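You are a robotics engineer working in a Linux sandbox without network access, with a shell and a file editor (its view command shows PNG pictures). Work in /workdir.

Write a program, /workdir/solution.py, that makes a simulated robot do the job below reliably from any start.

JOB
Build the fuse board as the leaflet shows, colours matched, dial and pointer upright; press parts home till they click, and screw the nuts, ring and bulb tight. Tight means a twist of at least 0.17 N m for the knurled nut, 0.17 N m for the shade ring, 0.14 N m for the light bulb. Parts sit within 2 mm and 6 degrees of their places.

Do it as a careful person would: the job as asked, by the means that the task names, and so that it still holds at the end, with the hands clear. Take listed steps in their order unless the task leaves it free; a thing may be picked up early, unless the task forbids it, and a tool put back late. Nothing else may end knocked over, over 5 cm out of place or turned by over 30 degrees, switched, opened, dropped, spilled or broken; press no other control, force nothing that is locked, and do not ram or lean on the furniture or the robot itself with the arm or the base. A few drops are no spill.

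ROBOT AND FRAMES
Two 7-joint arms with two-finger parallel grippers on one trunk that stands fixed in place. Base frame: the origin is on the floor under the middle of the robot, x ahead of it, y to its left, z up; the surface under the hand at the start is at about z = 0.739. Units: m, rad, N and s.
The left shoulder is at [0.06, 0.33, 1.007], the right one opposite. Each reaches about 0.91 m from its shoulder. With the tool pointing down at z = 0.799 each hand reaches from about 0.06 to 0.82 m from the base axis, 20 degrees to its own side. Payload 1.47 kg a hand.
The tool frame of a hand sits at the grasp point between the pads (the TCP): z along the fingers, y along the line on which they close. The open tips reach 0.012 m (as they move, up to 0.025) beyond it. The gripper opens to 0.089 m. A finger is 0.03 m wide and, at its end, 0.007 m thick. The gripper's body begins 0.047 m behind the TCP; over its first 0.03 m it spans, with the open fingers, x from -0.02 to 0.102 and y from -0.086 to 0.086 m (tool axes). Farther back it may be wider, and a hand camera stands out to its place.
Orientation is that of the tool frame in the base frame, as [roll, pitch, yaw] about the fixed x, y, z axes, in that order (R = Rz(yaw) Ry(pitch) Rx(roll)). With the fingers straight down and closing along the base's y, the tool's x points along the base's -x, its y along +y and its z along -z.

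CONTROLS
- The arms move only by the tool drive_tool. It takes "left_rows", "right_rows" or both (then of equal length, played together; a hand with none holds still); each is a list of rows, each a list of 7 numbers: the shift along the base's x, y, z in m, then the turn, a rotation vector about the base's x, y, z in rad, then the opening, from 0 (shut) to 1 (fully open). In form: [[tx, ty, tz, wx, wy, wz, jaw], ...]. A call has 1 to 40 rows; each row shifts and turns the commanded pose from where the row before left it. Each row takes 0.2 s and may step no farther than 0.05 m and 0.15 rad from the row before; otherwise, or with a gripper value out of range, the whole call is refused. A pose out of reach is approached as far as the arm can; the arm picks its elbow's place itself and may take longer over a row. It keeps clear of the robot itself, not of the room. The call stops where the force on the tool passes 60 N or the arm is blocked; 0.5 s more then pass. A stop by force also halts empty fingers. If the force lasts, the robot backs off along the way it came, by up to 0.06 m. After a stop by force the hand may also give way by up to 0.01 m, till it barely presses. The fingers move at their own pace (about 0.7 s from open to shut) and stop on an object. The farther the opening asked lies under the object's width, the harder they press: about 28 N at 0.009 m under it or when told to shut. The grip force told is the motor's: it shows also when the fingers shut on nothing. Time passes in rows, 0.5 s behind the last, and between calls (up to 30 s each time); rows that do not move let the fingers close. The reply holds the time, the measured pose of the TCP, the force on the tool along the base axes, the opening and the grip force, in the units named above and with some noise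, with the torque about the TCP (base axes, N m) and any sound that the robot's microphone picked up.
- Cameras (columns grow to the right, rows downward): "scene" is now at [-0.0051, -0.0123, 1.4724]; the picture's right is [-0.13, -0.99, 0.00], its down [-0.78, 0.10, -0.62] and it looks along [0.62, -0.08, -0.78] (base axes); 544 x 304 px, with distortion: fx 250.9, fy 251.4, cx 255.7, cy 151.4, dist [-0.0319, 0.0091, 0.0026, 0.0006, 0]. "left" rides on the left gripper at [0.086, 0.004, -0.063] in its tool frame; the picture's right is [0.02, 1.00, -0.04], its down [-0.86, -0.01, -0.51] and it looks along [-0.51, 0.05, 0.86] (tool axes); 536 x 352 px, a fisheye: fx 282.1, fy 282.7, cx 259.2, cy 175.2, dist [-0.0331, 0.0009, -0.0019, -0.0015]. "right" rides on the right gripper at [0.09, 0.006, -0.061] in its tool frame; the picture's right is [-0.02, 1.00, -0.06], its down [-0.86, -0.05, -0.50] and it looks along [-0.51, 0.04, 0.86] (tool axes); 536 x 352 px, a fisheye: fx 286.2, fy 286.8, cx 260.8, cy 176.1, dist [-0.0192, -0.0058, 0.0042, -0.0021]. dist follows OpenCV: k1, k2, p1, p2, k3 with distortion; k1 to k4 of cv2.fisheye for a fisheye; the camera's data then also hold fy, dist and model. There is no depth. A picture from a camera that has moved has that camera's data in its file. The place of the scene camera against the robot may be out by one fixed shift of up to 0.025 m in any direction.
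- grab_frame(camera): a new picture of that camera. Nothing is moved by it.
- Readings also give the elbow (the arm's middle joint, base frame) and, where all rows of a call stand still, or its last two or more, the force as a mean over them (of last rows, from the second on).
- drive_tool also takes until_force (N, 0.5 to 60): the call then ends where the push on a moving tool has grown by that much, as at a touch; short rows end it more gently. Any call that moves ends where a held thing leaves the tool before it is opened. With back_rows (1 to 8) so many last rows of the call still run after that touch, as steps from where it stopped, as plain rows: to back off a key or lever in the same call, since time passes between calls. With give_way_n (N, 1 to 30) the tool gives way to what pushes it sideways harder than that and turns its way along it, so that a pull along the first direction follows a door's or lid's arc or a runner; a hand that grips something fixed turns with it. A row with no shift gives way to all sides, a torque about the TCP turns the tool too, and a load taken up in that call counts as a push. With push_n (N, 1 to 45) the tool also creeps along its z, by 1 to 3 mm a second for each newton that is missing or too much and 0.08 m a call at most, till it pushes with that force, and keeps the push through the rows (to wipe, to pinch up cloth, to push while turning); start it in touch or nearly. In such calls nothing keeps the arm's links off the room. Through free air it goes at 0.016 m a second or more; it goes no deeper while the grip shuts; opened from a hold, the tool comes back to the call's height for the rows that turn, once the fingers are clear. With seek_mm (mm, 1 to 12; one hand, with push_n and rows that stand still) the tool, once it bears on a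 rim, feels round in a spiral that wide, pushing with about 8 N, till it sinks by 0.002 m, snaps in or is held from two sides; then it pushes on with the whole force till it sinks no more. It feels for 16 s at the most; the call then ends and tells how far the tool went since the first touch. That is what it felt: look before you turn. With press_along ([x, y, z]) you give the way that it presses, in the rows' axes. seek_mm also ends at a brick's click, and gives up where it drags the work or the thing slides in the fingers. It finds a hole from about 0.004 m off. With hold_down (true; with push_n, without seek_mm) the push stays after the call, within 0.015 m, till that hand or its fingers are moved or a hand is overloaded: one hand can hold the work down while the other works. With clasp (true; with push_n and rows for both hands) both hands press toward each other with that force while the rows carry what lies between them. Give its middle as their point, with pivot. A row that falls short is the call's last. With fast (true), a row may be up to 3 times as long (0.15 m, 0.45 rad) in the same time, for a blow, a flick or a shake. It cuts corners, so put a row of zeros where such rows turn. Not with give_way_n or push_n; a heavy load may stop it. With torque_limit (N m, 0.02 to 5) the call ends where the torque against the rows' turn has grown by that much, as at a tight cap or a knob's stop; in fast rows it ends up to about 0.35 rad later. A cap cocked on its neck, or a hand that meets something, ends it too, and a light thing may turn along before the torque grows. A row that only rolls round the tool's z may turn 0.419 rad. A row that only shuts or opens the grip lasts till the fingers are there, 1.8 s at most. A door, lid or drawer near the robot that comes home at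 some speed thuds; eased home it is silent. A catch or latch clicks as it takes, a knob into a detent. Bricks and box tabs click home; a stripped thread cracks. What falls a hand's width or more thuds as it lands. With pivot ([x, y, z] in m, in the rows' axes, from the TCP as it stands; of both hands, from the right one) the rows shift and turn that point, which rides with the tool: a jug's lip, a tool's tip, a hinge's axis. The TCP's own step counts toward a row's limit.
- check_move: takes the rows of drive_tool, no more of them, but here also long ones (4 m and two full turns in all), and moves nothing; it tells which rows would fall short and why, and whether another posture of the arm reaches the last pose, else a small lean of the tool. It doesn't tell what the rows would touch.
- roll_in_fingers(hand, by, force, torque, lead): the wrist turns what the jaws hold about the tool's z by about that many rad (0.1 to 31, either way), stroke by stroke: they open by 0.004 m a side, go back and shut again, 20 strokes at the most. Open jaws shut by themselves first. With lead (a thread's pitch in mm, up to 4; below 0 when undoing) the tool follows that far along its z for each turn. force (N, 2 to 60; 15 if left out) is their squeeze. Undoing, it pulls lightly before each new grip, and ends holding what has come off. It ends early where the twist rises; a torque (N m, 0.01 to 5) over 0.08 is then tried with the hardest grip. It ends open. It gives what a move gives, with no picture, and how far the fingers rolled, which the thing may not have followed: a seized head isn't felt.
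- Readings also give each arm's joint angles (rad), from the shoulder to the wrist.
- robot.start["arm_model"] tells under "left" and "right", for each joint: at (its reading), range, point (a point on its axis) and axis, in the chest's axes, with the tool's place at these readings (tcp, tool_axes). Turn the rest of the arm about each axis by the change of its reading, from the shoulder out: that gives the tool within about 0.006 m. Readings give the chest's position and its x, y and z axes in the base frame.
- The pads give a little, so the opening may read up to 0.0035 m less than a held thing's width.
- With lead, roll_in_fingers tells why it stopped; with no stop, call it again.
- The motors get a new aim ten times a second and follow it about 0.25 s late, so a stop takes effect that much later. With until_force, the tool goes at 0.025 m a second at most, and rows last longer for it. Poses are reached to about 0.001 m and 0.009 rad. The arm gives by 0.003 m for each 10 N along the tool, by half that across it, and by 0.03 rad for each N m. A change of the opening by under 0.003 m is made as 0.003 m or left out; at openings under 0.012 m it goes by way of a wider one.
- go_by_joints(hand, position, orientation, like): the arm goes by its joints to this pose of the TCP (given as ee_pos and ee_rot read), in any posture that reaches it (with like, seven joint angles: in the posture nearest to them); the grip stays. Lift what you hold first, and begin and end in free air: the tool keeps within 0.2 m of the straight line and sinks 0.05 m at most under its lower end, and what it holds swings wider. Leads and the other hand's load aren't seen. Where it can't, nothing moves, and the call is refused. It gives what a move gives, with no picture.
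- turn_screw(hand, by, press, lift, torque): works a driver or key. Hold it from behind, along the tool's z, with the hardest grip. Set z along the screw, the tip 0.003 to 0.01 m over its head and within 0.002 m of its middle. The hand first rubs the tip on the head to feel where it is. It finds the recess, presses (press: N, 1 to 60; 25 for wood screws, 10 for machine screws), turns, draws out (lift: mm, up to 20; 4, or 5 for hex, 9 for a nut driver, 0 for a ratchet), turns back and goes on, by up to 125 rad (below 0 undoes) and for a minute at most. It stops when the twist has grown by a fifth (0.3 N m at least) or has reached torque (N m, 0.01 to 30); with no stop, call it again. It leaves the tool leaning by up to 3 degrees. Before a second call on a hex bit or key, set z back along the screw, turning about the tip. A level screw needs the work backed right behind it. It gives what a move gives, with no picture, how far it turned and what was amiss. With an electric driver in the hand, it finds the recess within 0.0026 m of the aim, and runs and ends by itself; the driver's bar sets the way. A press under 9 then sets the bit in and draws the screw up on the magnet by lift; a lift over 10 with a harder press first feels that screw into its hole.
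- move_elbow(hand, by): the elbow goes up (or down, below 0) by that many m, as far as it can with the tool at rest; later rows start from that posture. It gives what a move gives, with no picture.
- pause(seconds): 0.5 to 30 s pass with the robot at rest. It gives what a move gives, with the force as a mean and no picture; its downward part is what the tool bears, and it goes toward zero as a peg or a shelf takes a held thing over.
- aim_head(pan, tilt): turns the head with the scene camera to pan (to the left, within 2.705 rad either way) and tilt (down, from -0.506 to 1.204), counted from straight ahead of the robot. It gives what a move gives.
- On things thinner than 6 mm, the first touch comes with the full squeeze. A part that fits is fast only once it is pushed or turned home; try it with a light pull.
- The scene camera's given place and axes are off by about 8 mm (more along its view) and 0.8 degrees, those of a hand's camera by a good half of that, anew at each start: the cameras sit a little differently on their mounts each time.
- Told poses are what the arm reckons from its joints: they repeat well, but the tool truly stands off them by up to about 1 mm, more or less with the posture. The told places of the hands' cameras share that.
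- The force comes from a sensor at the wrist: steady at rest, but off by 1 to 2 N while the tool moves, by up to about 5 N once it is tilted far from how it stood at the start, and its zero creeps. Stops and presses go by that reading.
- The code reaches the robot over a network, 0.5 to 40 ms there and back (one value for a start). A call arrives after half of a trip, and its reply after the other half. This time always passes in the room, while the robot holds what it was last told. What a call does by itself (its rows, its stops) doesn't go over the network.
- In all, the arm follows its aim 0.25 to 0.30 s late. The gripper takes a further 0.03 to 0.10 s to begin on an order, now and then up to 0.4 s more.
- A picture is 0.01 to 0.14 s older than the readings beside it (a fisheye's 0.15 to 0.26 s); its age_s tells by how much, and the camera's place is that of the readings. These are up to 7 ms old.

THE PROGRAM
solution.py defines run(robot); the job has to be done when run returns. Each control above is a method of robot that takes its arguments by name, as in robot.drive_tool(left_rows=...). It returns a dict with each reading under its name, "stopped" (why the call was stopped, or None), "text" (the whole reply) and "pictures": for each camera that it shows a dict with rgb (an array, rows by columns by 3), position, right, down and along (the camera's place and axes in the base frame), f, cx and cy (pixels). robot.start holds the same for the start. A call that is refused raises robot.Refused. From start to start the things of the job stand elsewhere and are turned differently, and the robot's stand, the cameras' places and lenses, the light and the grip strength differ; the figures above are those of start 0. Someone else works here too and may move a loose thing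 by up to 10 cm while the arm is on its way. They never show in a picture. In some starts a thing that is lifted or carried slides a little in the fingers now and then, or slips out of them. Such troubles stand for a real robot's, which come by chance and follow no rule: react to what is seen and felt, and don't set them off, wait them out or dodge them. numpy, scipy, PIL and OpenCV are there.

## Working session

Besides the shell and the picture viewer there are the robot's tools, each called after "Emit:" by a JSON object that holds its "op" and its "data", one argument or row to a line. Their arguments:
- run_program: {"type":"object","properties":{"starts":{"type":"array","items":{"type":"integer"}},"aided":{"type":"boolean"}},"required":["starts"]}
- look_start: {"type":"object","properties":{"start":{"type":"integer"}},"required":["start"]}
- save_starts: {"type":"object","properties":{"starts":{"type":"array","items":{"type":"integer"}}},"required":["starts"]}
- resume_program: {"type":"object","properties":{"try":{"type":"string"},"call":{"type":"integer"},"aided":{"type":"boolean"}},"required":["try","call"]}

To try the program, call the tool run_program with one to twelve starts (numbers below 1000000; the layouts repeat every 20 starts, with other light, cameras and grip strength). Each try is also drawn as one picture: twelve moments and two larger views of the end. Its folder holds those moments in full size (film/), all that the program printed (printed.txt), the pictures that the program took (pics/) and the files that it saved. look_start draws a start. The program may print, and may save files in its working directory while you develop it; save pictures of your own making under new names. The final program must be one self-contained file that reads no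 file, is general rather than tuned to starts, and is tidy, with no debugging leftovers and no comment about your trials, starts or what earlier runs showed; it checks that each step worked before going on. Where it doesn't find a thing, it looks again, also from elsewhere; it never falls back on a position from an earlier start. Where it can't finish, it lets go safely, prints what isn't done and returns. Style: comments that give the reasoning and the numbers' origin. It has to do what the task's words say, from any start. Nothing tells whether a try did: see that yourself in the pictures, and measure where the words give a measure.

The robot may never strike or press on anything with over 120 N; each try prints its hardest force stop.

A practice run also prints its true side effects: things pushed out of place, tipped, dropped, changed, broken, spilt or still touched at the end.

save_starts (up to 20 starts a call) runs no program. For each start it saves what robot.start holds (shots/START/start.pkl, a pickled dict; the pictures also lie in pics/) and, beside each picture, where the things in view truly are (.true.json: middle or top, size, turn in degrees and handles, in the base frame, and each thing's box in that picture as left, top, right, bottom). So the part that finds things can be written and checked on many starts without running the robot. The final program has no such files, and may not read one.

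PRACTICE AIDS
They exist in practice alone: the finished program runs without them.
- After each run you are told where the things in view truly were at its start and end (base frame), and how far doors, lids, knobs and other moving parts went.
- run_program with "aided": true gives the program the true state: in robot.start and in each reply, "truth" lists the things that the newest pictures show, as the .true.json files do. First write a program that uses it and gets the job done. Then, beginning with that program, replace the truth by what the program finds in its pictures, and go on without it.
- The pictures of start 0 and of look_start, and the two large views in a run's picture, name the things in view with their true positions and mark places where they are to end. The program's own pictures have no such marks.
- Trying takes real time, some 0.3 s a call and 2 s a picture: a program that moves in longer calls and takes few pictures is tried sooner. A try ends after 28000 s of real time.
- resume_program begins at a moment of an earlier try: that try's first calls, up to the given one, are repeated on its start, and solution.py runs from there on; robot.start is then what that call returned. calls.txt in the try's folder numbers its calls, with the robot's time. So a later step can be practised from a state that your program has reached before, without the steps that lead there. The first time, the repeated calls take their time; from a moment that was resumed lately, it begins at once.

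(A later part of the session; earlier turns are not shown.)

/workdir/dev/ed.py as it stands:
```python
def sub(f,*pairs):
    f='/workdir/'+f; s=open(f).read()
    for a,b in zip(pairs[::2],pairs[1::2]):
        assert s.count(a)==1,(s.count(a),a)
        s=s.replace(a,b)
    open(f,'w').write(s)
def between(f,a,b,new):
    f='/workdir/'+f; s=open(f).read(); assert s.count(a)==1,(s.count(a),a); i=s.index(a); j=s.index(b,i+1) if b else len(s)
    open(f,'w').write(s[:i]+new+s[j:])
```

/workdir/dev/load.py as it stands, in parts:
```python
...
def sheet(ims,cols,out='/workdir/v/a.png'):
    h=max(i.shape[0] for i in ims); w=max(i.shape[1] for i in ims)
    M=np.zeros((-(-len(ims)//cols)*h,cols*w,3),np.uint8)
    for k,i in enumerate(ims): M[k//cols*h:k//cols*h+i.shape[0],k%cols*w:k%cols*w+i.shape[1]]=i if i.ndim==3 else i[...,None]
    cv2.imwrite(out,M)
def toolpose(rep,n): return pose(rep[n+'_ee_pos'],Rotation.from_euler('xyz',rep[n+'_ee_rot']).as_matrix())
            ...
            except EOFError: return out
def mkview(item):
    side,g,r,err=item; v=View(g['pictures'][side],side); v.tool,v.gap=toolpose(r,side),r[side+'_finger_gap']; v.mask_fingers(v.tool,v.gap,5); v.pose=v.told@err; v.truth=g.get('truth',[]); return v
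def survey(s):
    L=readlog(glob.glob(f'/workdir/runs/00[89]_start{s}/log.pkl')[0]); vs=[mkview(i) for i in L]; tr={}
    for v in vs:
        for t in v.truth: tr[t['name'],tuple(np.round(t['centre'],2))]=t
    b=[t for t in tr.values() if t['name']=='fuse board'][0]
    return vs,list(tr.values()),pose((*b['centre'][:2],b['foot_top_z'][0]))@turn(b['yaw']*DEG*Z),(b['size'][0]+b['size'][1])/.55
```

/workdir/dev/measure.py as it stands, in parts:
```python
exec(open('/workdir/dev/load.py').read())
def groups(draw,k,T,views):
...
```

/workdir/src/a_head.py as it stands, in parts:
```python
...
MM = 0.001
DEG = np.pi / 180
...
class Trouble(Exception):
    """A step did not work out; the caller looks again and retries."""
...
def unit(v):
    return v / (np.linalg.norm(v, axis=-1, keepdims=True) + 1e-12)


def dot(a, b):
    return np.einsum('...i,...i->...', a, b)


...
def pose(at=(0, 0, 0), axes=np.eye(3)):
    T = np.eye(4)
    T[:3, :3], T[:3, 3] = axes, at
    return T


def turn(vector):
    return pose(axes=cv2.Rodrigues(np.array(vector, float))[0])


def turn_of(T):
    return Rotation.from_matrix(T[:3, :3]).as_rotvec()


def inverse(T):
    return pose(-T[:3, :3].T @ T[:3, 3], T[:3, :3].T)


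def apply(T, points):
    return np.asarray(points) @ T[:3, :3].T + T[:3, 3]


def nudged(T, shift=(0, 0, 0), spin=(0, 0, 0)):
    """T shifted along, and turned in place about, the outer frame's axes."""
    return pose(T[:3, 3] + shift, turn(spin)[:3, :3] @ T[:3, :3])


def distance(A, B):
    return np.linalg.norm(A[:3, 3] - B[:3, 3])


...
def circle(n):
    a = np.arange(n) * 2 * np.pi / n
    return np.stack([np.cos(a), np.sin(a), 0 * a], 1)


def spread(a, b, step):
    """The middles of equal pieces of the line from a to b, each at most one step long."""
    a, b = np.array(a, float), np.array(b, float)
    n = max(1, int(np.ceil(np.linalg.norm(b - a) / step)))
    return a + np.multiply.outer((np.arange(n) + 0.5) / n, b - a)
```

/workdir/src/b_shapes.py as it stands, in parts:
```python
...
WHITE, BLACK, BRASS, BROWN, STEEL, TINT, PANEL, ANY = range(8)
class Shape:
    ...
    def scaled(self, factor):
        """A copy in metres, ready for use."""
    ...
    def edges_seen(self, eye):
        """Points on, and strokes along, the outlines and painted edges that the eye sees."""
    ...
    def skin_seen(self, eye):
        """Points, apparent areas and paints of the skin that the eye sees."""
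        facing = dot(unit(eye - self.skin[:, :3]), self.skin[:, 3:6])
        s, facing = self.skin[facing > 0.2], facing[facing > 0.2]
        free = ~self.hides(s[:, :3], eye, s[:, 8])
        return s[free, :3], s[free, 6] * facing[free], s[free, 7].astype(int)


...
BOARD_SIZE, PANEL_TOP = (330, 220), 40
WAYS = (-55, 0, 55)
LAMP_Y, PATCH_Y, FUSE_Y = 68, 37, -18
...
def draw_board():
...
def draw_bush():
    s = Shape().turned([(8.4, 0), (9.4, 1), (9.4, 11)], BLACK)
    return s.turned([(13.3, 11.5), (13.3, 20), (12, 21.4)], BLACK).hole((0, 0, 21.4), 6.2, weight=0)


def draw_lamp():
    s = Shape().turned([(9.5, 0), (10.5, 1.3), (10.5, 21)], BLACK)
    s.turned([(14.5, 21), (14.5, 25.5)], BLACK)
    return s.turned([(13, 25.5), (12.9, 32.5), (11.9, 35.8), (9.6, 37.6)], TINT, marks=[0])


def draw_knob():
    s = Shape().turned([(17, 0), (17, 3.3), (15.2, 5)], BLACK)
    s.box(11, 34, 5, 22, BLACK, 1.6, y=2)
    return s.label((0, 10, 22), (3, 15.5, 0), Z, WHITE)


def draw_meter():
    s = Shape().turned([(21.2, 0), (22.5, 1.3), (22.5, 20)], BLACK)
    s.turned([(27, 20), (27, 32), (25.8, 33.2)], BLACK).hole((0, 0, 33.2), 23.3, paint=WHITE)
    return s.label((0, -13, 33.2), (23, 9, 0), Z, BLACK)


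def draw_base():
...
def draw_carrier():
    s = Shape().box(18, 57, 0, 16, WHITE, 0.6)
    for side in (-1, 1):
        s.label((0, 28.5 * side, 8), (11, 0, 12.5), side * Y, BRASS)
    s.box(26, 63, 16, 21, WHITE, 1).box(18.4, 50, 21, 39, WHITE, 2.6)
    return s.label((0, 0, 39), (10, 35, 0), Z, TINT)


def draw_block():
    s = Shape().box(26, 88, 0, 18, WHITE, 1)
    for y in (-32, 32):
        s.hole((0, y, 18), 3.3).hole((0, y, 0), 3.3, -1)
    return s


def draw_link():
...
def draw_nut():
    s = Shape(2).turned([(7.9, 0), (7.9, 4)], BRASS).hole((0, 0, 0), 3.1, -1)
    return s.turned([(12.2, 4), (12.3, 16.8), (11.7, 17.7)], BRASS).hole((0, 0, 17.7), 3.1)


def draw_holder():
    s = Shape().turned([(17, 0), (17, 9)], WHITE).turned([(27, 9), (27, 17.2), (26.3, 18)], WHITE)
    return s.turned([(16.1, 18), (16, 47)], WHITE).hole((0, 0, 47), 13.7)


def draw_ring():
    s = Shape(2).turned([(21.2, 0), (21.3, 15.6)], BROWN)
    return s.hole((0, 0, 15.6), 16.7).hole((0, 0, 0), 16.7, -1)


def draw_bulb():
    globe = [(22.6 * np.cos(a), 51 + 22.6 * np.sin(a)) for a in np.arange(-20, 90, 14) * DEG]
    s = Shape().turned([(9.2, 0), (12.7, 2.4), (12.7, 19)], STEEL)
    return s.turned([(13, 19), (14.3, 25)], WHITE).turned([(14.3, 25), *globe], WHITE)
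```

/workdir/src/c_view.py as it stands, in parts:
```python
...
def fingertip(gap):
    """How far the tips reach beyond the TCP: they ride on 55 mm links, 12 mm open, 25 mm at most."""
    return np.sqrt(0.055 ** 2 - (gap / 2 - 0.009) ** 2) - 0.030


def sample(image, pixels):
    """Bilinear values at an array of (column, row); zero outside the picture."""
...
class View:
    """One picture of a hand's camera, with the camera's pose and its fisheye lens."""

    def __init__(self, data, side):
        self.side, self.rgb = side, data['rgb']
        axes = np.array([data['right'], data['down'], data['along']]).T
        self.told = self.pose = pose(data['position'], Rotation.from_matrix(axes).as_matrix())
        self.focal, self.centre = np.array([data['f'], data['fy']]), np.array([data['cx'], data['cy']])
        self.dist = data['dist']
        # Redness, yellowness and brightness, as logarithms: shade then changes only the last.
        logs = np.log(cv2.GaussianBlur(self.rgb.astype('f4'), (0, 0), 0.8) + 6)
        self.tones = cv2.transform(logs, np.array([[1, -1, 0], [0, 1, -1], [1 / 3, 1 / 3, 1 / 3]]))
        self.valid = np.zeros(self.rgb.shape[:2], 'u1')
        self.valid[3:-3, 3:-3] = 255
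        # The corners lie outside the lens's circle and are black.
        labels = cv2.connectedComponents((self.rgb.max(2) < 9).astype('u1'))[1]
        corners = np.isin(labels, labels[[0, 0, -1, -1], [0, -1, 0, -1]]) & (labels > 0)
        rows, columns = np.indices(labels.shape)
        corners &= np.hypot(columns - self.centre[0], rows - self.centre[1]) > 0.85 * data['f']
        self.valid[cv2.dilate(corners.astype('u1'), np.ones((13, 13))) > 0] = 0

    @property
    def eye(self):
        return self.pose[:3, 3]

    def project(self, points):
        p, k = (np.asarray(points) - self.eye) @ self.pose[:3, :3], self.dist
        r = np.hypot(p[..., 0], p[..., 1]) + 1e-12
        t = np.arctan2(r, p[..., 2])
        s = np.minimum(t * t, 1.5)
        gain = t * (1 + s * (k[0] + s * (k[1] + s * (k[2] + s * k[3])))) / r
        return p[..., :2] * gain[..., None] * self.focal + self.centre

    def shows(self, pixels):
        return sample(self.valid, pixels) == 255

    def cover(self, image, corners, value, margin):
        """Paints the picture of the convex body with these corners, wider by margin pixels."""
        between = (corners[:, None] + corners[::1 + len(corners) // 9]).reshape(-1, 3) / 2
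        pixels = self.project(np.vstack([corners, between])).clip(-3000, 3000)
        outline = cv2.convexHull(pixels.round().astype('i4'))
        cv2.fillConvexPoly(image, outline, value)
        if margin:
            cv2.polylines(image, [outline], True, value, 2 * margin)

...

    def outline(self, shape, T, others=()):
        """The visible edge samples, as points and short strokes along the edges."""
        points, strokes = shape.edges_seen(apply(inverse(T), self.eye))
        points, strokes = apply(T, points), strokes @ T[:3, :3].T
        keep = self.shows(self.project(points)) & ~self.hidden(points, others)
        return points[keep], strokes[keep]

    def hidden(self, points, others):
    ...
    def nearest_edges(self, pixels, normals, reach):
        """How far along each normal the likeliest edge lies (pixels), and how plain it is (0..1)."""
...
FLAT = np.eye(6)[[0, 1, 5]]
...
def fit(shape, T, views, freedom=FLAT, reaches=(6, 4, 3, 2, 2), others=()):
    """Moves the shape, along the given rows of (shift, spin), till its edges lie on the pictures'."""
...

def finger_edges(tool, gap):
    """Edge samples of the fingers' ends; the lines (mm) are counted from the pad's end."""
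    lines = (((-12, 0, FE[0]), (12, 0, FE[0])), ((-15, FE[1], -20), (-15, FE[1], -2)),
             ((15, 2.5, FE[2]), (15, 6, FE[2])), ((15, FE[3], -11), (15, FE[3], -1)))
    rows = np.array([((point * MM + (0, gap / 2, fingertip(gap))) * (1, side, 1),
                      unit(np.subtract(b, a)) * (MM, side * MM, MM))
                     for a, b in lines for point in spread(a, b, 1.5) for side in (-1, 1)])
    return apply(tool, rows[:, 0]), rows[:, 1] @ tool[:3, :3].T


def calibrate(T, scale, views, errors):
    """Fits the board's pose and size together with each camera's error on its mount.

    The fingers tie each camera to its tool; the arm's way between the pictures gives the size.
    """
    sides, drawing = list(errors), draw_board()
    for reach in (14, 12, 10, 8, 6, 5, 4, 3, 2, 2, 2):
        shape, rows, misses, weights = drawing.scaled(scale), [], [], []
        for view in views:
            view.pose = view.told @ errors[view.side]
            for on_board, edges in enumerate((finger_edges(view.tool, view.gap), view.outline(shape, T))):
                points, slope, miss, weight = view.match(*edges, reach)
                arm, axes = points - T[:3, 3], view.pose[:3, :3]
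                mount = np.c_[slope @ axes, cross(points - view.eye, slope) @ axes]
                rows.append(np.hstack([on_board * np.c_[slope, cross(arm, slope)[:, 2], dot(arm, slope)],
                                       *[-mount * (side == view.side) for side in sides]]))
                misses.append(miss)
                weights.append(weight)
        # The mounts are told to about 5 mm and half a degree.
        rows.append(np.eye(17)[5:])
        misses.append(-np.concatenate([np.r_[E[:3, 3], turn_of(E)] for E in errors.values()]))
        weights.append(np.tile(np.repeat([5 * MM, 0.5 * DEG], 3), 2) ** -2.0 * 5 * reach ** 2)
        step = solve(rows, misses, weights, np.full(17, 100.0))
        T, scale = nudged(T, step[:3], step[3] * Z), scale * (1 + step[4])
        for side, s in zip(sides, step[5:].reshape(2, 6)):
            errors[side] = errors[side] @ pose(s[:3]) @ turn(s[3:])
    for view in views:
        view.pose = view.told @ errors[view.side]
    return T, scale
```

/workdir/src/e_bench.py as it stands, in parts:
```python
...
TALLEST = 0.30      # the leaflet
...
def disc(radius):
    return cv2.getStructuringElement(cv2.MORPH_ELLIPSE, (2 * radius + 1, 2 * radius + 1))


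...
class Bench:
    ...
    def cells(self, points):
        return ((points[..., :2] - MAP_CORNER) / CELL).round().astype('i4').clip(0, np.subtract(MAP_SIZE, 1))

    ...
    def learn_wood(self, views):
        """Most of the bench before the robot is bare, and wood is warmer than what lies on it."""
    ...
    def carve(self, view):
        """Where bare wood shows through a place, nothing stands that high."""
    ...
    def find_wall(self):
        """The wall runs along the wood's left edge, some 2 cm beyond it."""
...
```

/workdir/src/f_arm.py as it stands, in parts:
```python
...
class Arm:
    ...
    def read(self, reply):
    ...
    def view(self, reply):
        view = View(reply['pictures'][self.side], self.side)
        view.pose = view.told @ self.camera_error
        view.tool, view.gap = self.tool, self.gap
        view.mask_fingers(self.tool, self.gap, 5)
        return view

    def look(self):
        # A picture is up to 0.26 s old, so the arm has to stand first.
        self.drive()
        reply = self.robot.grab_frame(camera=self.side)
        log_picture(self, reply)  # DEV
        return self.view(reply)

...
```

```bash
cd /workdir/dev; python3 - <<'E'
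from ed import *
between('src/c_view.py','def finger_edges','def calibrate','''def finger_edges(tool, gap, grown=0.0):
    """Edge samples of the fingers' ends; the lines (mm) count from the pad's face and the tip."""
    lines = np.array([((-12, 0, -0.95), (12, 0, -0.95), Z), ((-15, 0.2, -20), (-15, 0.2, -2), -Y),
                      ((15, 2.5, -1.2), (15, 6, -1.2), Z), ((15, 7.4, -11), (15, 7.4, -1), Y)])
    rows = np.array([((point + grown * out) * MM + (0, gap / 2, fingertip(gap)), unit(b - a) * MM)
                     for a, b, out in lines for point in spread(a, b, 1.5)])
    rows = np.vstack([rows, rows * (1, -1, 1)])
    return apply(tool, rows[:, 0]), rows[:, 1] @ tool[:3, :3].T


def rough_camera_error(views):
    """The shift of a camera that puts the fingers where the mean of its pictures is dark."""
    view, brightness = views[0], np.mean([v.tones[..., 2] for v in views], 0)
    shifts = np.mgrid[-14:15:2, -14:15:2, -24:25:3].reshape(3, -1).T * MM
    moved = shifts[:, None] @ view.pose[:3, :3].T
    outside, inside = (sample(brightness, view.project(finger_edges(view.tool, view.gap, grown)[0] - moved))
                       for grown in (1.5, -1.5))
    return pose(shifts[((outside - inside) * (inside * outside > 0)).sum(1).argmax()])


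''')
sub('src/c_view.py','def calibrate(T, scale, views, errors):','def calibrate(T, scale, views, errors):',
'for reach in (14, 12, 10, 8, 6, 5, 4, 3, 2, 2, 2):','for reach in (12, 10, 8, 6, 5, 4, 3, 2, 2, 2):',
'''        for view in views:
            view.pose = view.told @ errors[view.side]
''','''        for view in views:
            view.correct(errors[view.side])
''','''    for view in views:
        view.pose = view.told @ errors[view.side]
    return''','''    for view in views:
        view.correct(errors[view.side])
    return''',
'''    def __init__(self, data, side):
        self.side, self.rgb = side, data['rgb']''','''    def __init__(self, data, side, tool, gap, error):
        self.rgb, self.side, self.tool, self.gap = data['rgb'], side, tool, gap''',
'self.told = self.pose = pose','self.told = pose',
'''        self.valid = np.zeros(self.rgb.shape[:2], 'u1')
        self.valid[3:-3, 3:-3] = 255''','''        self.lens = np.zeros(self.rgb.shape[:2], 'u1')
        self.lens[3:-3, 3:-3] = 255''',
'''        self.valid[cv2.dilate(corners.astype('u1'), np.ones((13, 13))) > 0] = 0

    @property
    def eye(self):
        return self.pose[:3, 3]
''','''        self.lens[cv2.dilate(corners.astype('u1'), np.ones((13, 13))) > 0] = 0
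        self.correct(error)

    def correct(self, error):
        """Takes the camera's error on its mount into account, and masks the fingers."""
        self.pose, self.valid = self.told @ error, self.lens.copy()
        self.eye = self.pose[:3, 3]
        # Sections of a finger: distance from its tip, inner and outer face, half width (mm).
        sections = ((0, 0, 7, 15), (40, 0, 17, 15), (42, 2, 24, 16), (75, -3, 42, 20))
        for side, pair in itertools.product((-1, 1), (sections[:2], sections[2:])):
            corners = [(s * half * MM, side * (self.gap / 2 + y * MM), fingertip(self.gap) - back * MM)
                       for back, *faces, half in pair for y in faces for s in (-1, 0, 1)]
            outline = cv2.convexHull(self.project(apply(self.tool, corners)).round().astype('i4'))
            cv2.polylines(cv2.fillConvexPoly(self.valid, outline, 0), [outline], True, 0, 10)
''')
between('src/c_view.py','    def cover(','    def outline','')
between('src/f_arm.py','        view = View(reply','    def look(self)','''        return View(reply['pictures'][self.side], self.side, self.tool, self.gap, self.camera_error)

''')
between('dev/load.py','def mkview','def survey','''def mkview(item):
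    side,g,r,err=item; v=View(g['pictures'][side],side,toolpose(r,side),r[side+'_finger_gap'],err); v.truth=g.get('truth',[]); return v
''')
E
cd ..; cat > src/g_kinds.py <<'E'


# ---------------------------------------------------------------------------------------------
# The kinds of parts: how each can lie, and how it looks then.

ROUND, HALF_TURN, ONE_WAY = 0, 2, 1      # symmetry about the upright axis
PIXEL = 1.5 * MM                         # of a template


class Kind:
    def __init__(self, name, drawing, scale, symmetry, tips=(), lies=0):
        """tips: (axis, degrees) by which the part can lie tipped over; lies: how it usually does."""
        self.name, self.shape, self.symmetry, self.lies = name, drawing.scaled(scale), symmetry, lies
        self.tinted = (self.shape.skin[:, 7] == TINT).any()
        self.rests = [self.resting(turn(axis * angle * DEG)) for axis, angle in ((Z, 0), *tips)]
        self.templates = {}

    def resting(self, T):
        """The part, turned as in T, on the plane z = 0 with its middle over the origin."""
        T = pose(-T[:3, :3] @ self.shape.middle, T[:3, :3])
        return nudged(T, -apply(T, self.shape.outer)[:, 2].min() * Z)

    def looks(self, rest, slant):
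        """Poses and templates for an eye that leans by slant towards x.

        A template lists (layer, row, column) of 40 skin, 40 edge and 16 background samples.
        """
        if (rest, slant) not in self.templates:
            axes = turn(slant * Y)[:3, :3]
            eye = 0.28 * axes[:, 2] + AIM_HEIGHT * Z

            def flat(points):
                p = (points - eye) @ axes
                return p[:, :2] * -0.28 / p[:, 2:] / PIXEL

            def evenly(weights):
                return np.searchsorted(np.cumsum(weights) / weights.sum(), np.arange(0.5, 40) / 40)

            steps = 2 * int(self.shape.radius / (2 * MM))
            yaws = np.arange(steps) * 2 * np.pi / steps
            if abs(self.rests[rest][2, 2]) > 0.99:
                yaws = yaws[:steps // self.symmetry if self.symmetry else 1]
            poses, templates = [turn(yaw * Z) @ self.rests[rest] for yaw in yaws], []
            for T in poses:
                skin, areas, paints = self.shape.skin_seen(apply(inverse(T), eye))
                points, strokes = self.shape.edges_seen(apply(inverse(T), eye))
                edges = flat(apply(T, points))
                ways = flat(apply(T, points + strokes)) - edges
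                layers = EDGE_LAYER + np.round(np.arctan2(*ways.T) * 6 / np.pi) % 6
                templates.append(np.vstack([
                    np.c_[paints, flat(apply(T, skin))][evenly(areas)],
                    np.c_[layers, edges][evenly(np.linalg.norm(ways, axis=1))],
                    np.c_[np.full(16, GROUND), around(edges, 4 * MM / PIXEL)]]))
            self.templates[rest, slant] = poses, np.round(templates).astype('i4')
        return self.templates[rest, slant]


def around(points, margin):
    """Sixteen points just outside the convex outline of these."""
    hull = cv2.convexHull((points[:, None] + margin * circle(8)[:, :2]).reshape(-1, 2).astype('f4'))[:, 0]
    hull = np.vstack([hull, hull[0]])
    along = np.r_[0, np.cumsum(np.linalg.norm(np.diff(hull, axis=0), axis=1))]
    return np.stack([np.interp(np.arange(16) / 16 * along[-1], along, c) for c in hull.T], 1)


def make_kinds(scale):
    side, over = (Y, 90), (Y, 180)
    return {name: Kind(name, drawing, scale, *rest) for name, drawing, *rest in (
        ('cable bush', draw_bush(), ROUND, (side, (Y, 70), over)),
        ('pilot lamp', draw_lamp(), ROUND, ((Y, 79), (Y, 102), over), 1),
        ('selector knob', draw_knob(), ONE_WAY, ((Y, 121), (Y, -121), (X, 96), (X, -70), over)),
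        ('voltmeter', draw_meter(), ONE_WAY, (side, (Y, 77), over)),
        ('fuse base', draw_base(), HALF_TURN, (side, over, (X, 90))),
        ('fuse carrier', draw_carrier(), HALF_TURN, (side, (Y, 76), (Y, 103), over), 1),
        ('neutral block', draw_block(), HALF_TURN, (side,)),
        ('brass link', draw_link(), HALF_TURN, (side, (X, 164))),
        ('knurled nut', draw_nut(), ROUND, (side, over)),
        ('lamp holder', draw_holder(), ROUND, ((Y, 110), (Y, 42), side, over)),
        ('shade ring', draw_ring(), ROUND, (side,)),
        ('light bulb', draw_bulb(), ROUND, ((Y, 78),), 1))}
E
cat > src/h_find.py <<'E'


# ---------------------------------------------------------------------------------------------
# Finding things in the pictures.

RED, YELLOW, BLUE = 'red', 'yellow', 'blue'
GROUND, EDGE_LAYER = ANY + 1, ANY + 2       # the layers that follow the paints'
AIM_HEIGHT = 0.015                          # about the middle of a part

# Mean and spread of each paint's tones, less the panel's in the same camera.
TONES = {WHITE: ((0.15, 0.12, 0.1), (0.05, 0.08, 0.35)), BLACK: ((0.13, 0.05, -1.0), (0.06, 0.09, 0.35)),
         BRASS: ((0.36, 0.7, -0.55), (0.06, 0.15, 0.3)), BROWN: ((0.5, 0.4, -1.15), (0.1, 0.12, 0.3)),
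         STEEL: ((0.14, 0.08, -0.1), (0.05, 0.08, 0.4)), PANEL: ((0, 0, 0), (0.03, 0.03, 0.25)),
         RED: ((1.2, 0.15, -0.7), (0.35, 0.12, 0.35)), YELLOW: ((0.4, 1.2, -0.5), (0.1, 0.4, 0.35)),
         BLUE: ((-0.35, -0.55, -0.6), (0.2, 0.22, 0.35))}


def likelihood(tones, mean, spread):
    """A density with long tails, as shade and blur often carry a pixel far from its paint."""
    far = (tones - np.float32(mean)) / np.float32(spread)
    return (1 + dot(far, far) / 6) ** -4.5 / np.prod(spread)


class Finder:
    def __init__(self, bench):
        self.bench, self.panel = bench, {}

    def find_board(self, views):
        """A rough pose and size: the panel is the one large thing with a cool colour."""
        grid = self.bench.grid(2, PANEL_TOP * MM)
        tones, weights = 0, 1e-9
        for view in views:
            pixels = view.project(grid)
            weight = view.shows(pixels)[..., None] * unit(view.eye - grid)[..., 2:] ** 6
            tones, weights = tones + weight * (sample(view.tones, pixels) - self.bench.wood[view.side]), weights + weight
        tones = (tones / weights).astype('f4')
        broad = cv2.medianBlur((tones * 100 + 150).clip(0, 255).astype('u1'), 29) / 100 - 1.5
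        within = (np.abs(grid[..., 0] - 0.55) < 0.25) & (grid @ self.bench.wall[0] < self.bench.wall[1] - 0.1)
        redness = np.where(within & (grid[..., 1] > -0.45), cv2.blur(broad[..., 0], (15, 15)), 9)
        seed = np.unravel_index(redness.argmin(), redness.shape)
        mask = np.linalg.norm((tones - broad[seed]) / (0.075, 0.11, 0.6), axis=2) < 1
        labels = cv2.connectedComponents(cv2.morphologyEx(mask.astype('u1'), cv2.MORPH_OPEN, disc(2)))[1]
        near = labels[(np.linalg.norm(grid - grid[seed], axis=2) < 0.1) & (labels > 0)]
        if not len(near):
            raise Trouble('the board is not in sight')
        middle, size, angle = cv2.minAreaRect(grid[labels == np.bincount(near).argmax()][:, :2].astype('f4'))
        T = pose((*middle, self.bench.top)) @ turn((angle + 90 * (size[0] < size[1])) * DEG * Z)
        scale = (sum(size) + 0.01) / sum(BOARD_SIZE) / MM
        # The coloured patches tell which edge is the top.
        patches = np.array([(x + dx, PATCH_Y, 0) for x in WAYS for dx in (-8, 0, 8)]) * scale * MM
        colour = np.linalg.norm((tones - broad[seed])[..., :2], axis=2)
        return max((T, T @ turn(np.pi * Z)),
                   key=lambda T: colour[tuple(self.bench.cells(apply(T, patches)).T // 2)].sum()), scale

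    def tones_of(self, shape, T, views, paint):
        """The tones of the pixels that show this paint of the shape."""
        tones = []
        for view in views:
            points, _, paints = shape.skin_seen(apply(inverse(T), view.eye))
            pixels = view.project(apply(T, points[paints == paint]))
            tones.append(sample(view.tones, pixels)[view.shows(pixels)] - self.panel.get(view.side, 0))
        return np.vstack(tones)

    def learn_panel(self, board, T, views):
        self.panel = {side: np.median(self.tones_of(board, T, [v for v in views if v.side == side], PANEL), 0)
                      for side in self.bench.wood}

    @staticmethod
    def colour(tones):
        """The tint whose hue these tones, on the whole, depart from white by."""
        hue = (tones[:, :2] - TONES[WHITE][0][:2]).sum(0)
        return max((RED, YELLOW, BLUE), key=lambda c: hue @ unit(np.subtract(TONES[c][0], TONES[WHITE][0])[:2]))

    def paint_layers(self, tones, side):
        """For each paint, and for the ground, how much these tones speak for it (0 to 1)."""
        wood = likelihood(tones, self.bench.wood[side] - 0.1 * Z, (0.03, 0.04, 0.3))
        p = {paint: likelihood(tones - self.panel[side], *TONES[paint]) for paint in TONES}
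        p[TINT], p[ANY] = p[RED] + p[YELLOW] + p[BLUE], 3.0
        ground = wood + p[PANEL]
        return np.array([p[k] / (p[k] + (wood if k == PANEL else ground) + 3) for k in range(GROUND)]
                        + [ground / (ground + 3)], 'f4')

    def merit(self, shape, T, views, others=()):
        """How well the pictures agree with the shape at T (0 to 1): colours, edges, surroundings."""
        sums, totals = np.zeros(3), np.full(3, 1e-9)
        for view in views:
            points, areas, paints = shape.skin_seen(apply(inverse(T), view.eye))
            pixels = view.project(apply(T, points))
            areas = areas * (view.shows(pixels) & ~view.hidden(apply(T, points), others)) / areas.sum()
            edges, strokes = view.outline(shape, T, others)
            if len(edges) < 8:
                continue
            ends = view.project(edges)
            ways = view.project(edges + strokes) - ends
            size = view.focal[0] * MM / np.linalg.norm(view.eye - T[:3, 3])
            miss, plain = view.nearest_edges(ends, unit(ways)[:, ::-1] * (1, -1), 2.5)
            lengths = np.linalg.norm(ways, axis=1)
            ring = around(ends, 2 + 2.5 * size)
            layers = self.paint_layers(sample(view.tones, np.vstack([pixels, ring])), view.side)
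            weights = areas, lengths / lengths.sum() * areas.sum(), view.shows(ring)
            values = (layers[paints, np.arange(len(paints))],
                      plain * np.exp(-(miss / (1 + 0.5 * size)) ** 2), layers[GROUND, -16:])
            sums += [w @ v for w, v in zip(weights, values)]
            totals += [w.sum() for w in weights]
        self.terms = sums / totals  # DEV
        return sums / totals @ (0.4, 0.45, 0.15) * min(1, totals[0] / 0.3)

    @staticmethod
    def best_views(point, views, others, count):
        """The pictures that show this place nearest, steepest and least covered."""
        places = point + np.vstack([0.03 * circle(8), 0.012 * circle(8)])
        worth = [np.mean(v.shows(v.project(places)) & ~v.hidden(places, others)) ** 3
                 * (v.eye[2] - point[2]) / np.linalg.norm(v.eye - point) ** 2.5 for v in views]
        return [views[i] for i in np.argsort(worth)[::-1][:count] if worth[i] > max(0.2, 0.4 * max(worth))]

    def scan(self, view, spot, wanted):
        """The best template of each (kind, rest) within 2 cm of a spot: (score, kind, rest, pose)."""
        sight = unit(view.eye - spot - AIM_HEIGHT * Z)
        facing, slant = turn(np.arctan2(sight[1], sight[0]) * Z), np.arccos(sight[2])
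        axes = (facing @ turn(slant * Y))[:3, :2].T * PIXEL
        pixels = view.project(spot + AIM_HEIGHT * Z + np.moveaxis(np.mgrid[-64:65, -64:65], 0, -1) @ axes)
        rgb = cv2.GaussianBlur(sample(view.rgb, pixels).astype('f4'), (0, 0), 0.7)
        across, down = (cv2.Sobel(rgb, -1, i, 1 - i) / 4 for i in (1, 0))
        rises = np.array([np.linalg.norm(down * c - across * s, axis=2) for c, s, _ in circle(12)[:6]])
        rises *= (rises / (rises.max(0) + 1)) ** 4
        layers = np.vstack([self.paint_layers(sample(view.tones, pixels), view.side), rises / (rises + 14)])
        layers = (np.where(view.shows(pixels), layers, 0.35) * 255).astype('u1')
        windows = np.lib.stride_tricks.sliding_window_view(layers, (29, 29), (1, 2))
        for kind, rest in wanted:
            poses, t = kind.looks(rest, round(slant / 0.2) * 0.2)
            scores = windows[t[..., 0], t[..., 1] + 50, t[..., 2] + 50].sum(1, dtype='u2')
            i, *place = np.unravel_index(scores.argmax(), scores.shape)
            shift = np.subtract(place, 14) @ axes
            yield scores.max() / 96 / 255, kind, rest, pose(spot + shift - sight * shift[2] / sight[2]) @ facing @ poses[i]

    def search(self, wanted, spots, views, others):
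        """Sightings (merit, kind, colour, pose) of the wanted (kind, rest) near these spots, best first."""
        guesses = [guess for spot in spots for view in self.best_views(spot + AIM_HEIGHT * Z, views, others, 1)
                   for guess in self.scan(view, spot, wanted)]
        tried, sightings = {pair: [] for pair in wanted}, []
        for score, kind, rest, T in sorted(guesses, key=lambda g: -g[0]):
            before = tried[kind, rest]
            if score > 0.35 and len(before) < 10 and all(distance(T, U) > 0.01 for U in before):
                before.append(T)
                best = self.best_views(apply(T, kind.shape.middle), views, others, 3)
                if best:
                    sightings.append(self.examine(kind, T, best, others))
                    sightings[-1] += (score, self.terms)  # DEV
        return sorted(sightings, key=lambda s: -s[0])

    def examine(self, kind, T, views, others):
        size = views[0].focal[0] * MM / np.linalg.norm(views[0].eye - T[:3, 3])
        T = fit(kind.shape, T, views, FLAT, np.maximum(2, size * np.array([3.5, 2.5, 2, 1.5, 1])), others)
        colour = self.colour(self.tones_of(kind.shape, T, views, TINT)) if kind.tinted else None
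        return self.merit(kind.shape, T, views, others), kind, colour, T
E
cat > dev/prep.py <<'E'
def prep(s):
    vs,tr,B,k=survey(s)
    L=[v for v in vs if v.side=='left'][:-2]; R=[v for v in vs if v.side=='right']; R=R[:7]; vs=L+R
    bench=Bench(); bench.learn_wood(vs)
    for v in vs: bench.carve(v)
    bench.find_wall()
    E={'left':rough_camera_error(L),'right':rough_camera_error(R)}; E0=dict(E)
    for v in vs: v.correct(E[v.side])
    F=Finder(bench); B1,k1=F.find_board(vs); B2,k2=calibrate(B1,k1,vs,E)
    info=(((B1-B)[:2,3]/MM).round(),(turn_of(B1@inverse(B))[2]/DEG).round(1),round(k1/k,3),((B2-B)[:3,3]/MM).round(1),round(k2/k,4),*[((E[n]-E0[n])[:3,3]/MM).round() for n in E])
    bench.top=B2[2,3]; bench.clear[:]=TALLEST
    for v in vs: bench.carve(v)
    bench.find_wall(); board=draw_board().scaled(k2); F.learn_panel(board,B2,vs)
    return vs,tr,bench,F,board,B2,k2,info
E
cat > t.py <<'E'
exec(open('dev/load.py').read()); exec(open('dev/prep.py').read())
ims=[]
for s in range(20):
    t=time.time(); vs,tr,bench,F,board,B,k,info=prep(s); print(s,*info,round(time.time()-t,1))
    if s in (0,2,5,7,11,14): ims.append(cv2.applyColorMap((np.sqrt(bench.clear/.3)*255).astype('u1'),cv2.COLORMAP_JET)[::-1,::-1])
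sheet(ims,3)
E
python3 t.py
```

```text
0 [ 0. -1.] 0.0 1.013 [-0.1  0.1 -0.4] 1.0001 [-1. -1. -0.] [1. 1. 0.] 2.1
1 [1. 1.] -0.7 1.008 [ 0.3 -0.  -1. ] 0.997 [-1. -0.  1.] [-1.  2.  0.] 2.2
2 [-1.  0.] 0.7 1.006 [-1.2  0.7  0.5] 0.9966 [ 1. -0.  1.] [ 0.  1. -0.] 2.2
3 [1. 0.] 0.1 1.007 [0.8 0.7 0.8] 0.9954 [1. 1. 0.] [ 1.  1. -1.] 2.3
4 [3. 1.] 0.3 0.993 [ 0.1  0.2 -1.5] 0.998 [-1.  2. -1.] [-1. -1.  1.] 2.1
5 [ 1. -1.] -0.0 0.991 [ 1.   0.5 -0.4] 0.9968 [-1. -0. -1.] [-0.  1.  1.] 2.1
6 [2. 0.] 0.4 1.01 [ 0.   0.3 -0. ] 0.9966 [-0.  0. -1.] [ 0. -0. -2.] 2.3
7 [3. 0.] -0.5 0.999 [ 0.2 -0.3 -0. ] 0.9955 [ 1. -1. -2.] [ 1. -2.  0.] 2.4
8 [-3. -4.] 0.0 1.008 [-0.1 -0.5 -0.2] 0.9951 [ 0.  0. -1.] [ 1. -1. -0.] 2.2
9 [2. 2.] 0.1 1.008 [0.8 0.9 0.6] 0.9977 [-0.  1. -0.] [2. 1. 2.] 2.4
10 [ 1. -1.] -0.4 1.006 [ 1.2 -1.  -0.7] 0.9963 [ 1. -1. -3.] [-1. -1.  0.] 2.3
11 [ 1. -2.] -0.0 0.998 [0.7 0.  0.1] 0.9956 [ 1. -0.  1.] [-0.  1. -1.] 2.3
12 [3. 1.] 0.3 0.997 [-0.   0.1  0.2] 0.9963 [ 2.  0. -1.] [-1.  0. -1.] 2.2
13 [ 0. -0.] -0.3 1.0 [ 0.5 -0.1  0.4] 0.9989 [ 1. -1.  1.] [-0. -1. -1.] 2.2
14 [ 3. -0.] -0.1 0.998 [ 0.3 -0.2 -0.9] 0.9958 [-1. -1. -0.] [-1.  2. -0.] 2.3
15 [2. 0.] 1.5 0.993 [ 1.9 -0.4  1.2] 0.9962 [-1. -0. -3.] [-1.  1. -1.] 2.0
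16 [ 1. -1.] -0.2 1.008 [-0.  -1.1 -0.3] 0.9971 [-0. -0.  1.] [-1.  0.  0.] 2.0
17 [ 1. -1.] 0.5 1.009 [ 0.6 -0.5  0.3] 0.9982 [-1.  1. -0.] [ 0. -1. -1.] 2.0
18 [-1. -1.] -0.7 1.007 [0.7 0.3 1. ] 0.9967 [-0. -0.  1.] [-2.  1.  0.] 2.4
19 [-2.  1.] 0.5 0.997 [-0.5  0.  -0.2] 0.9978 [-1. -0.  1.] [ 0. -1. -0.] 2.3
```

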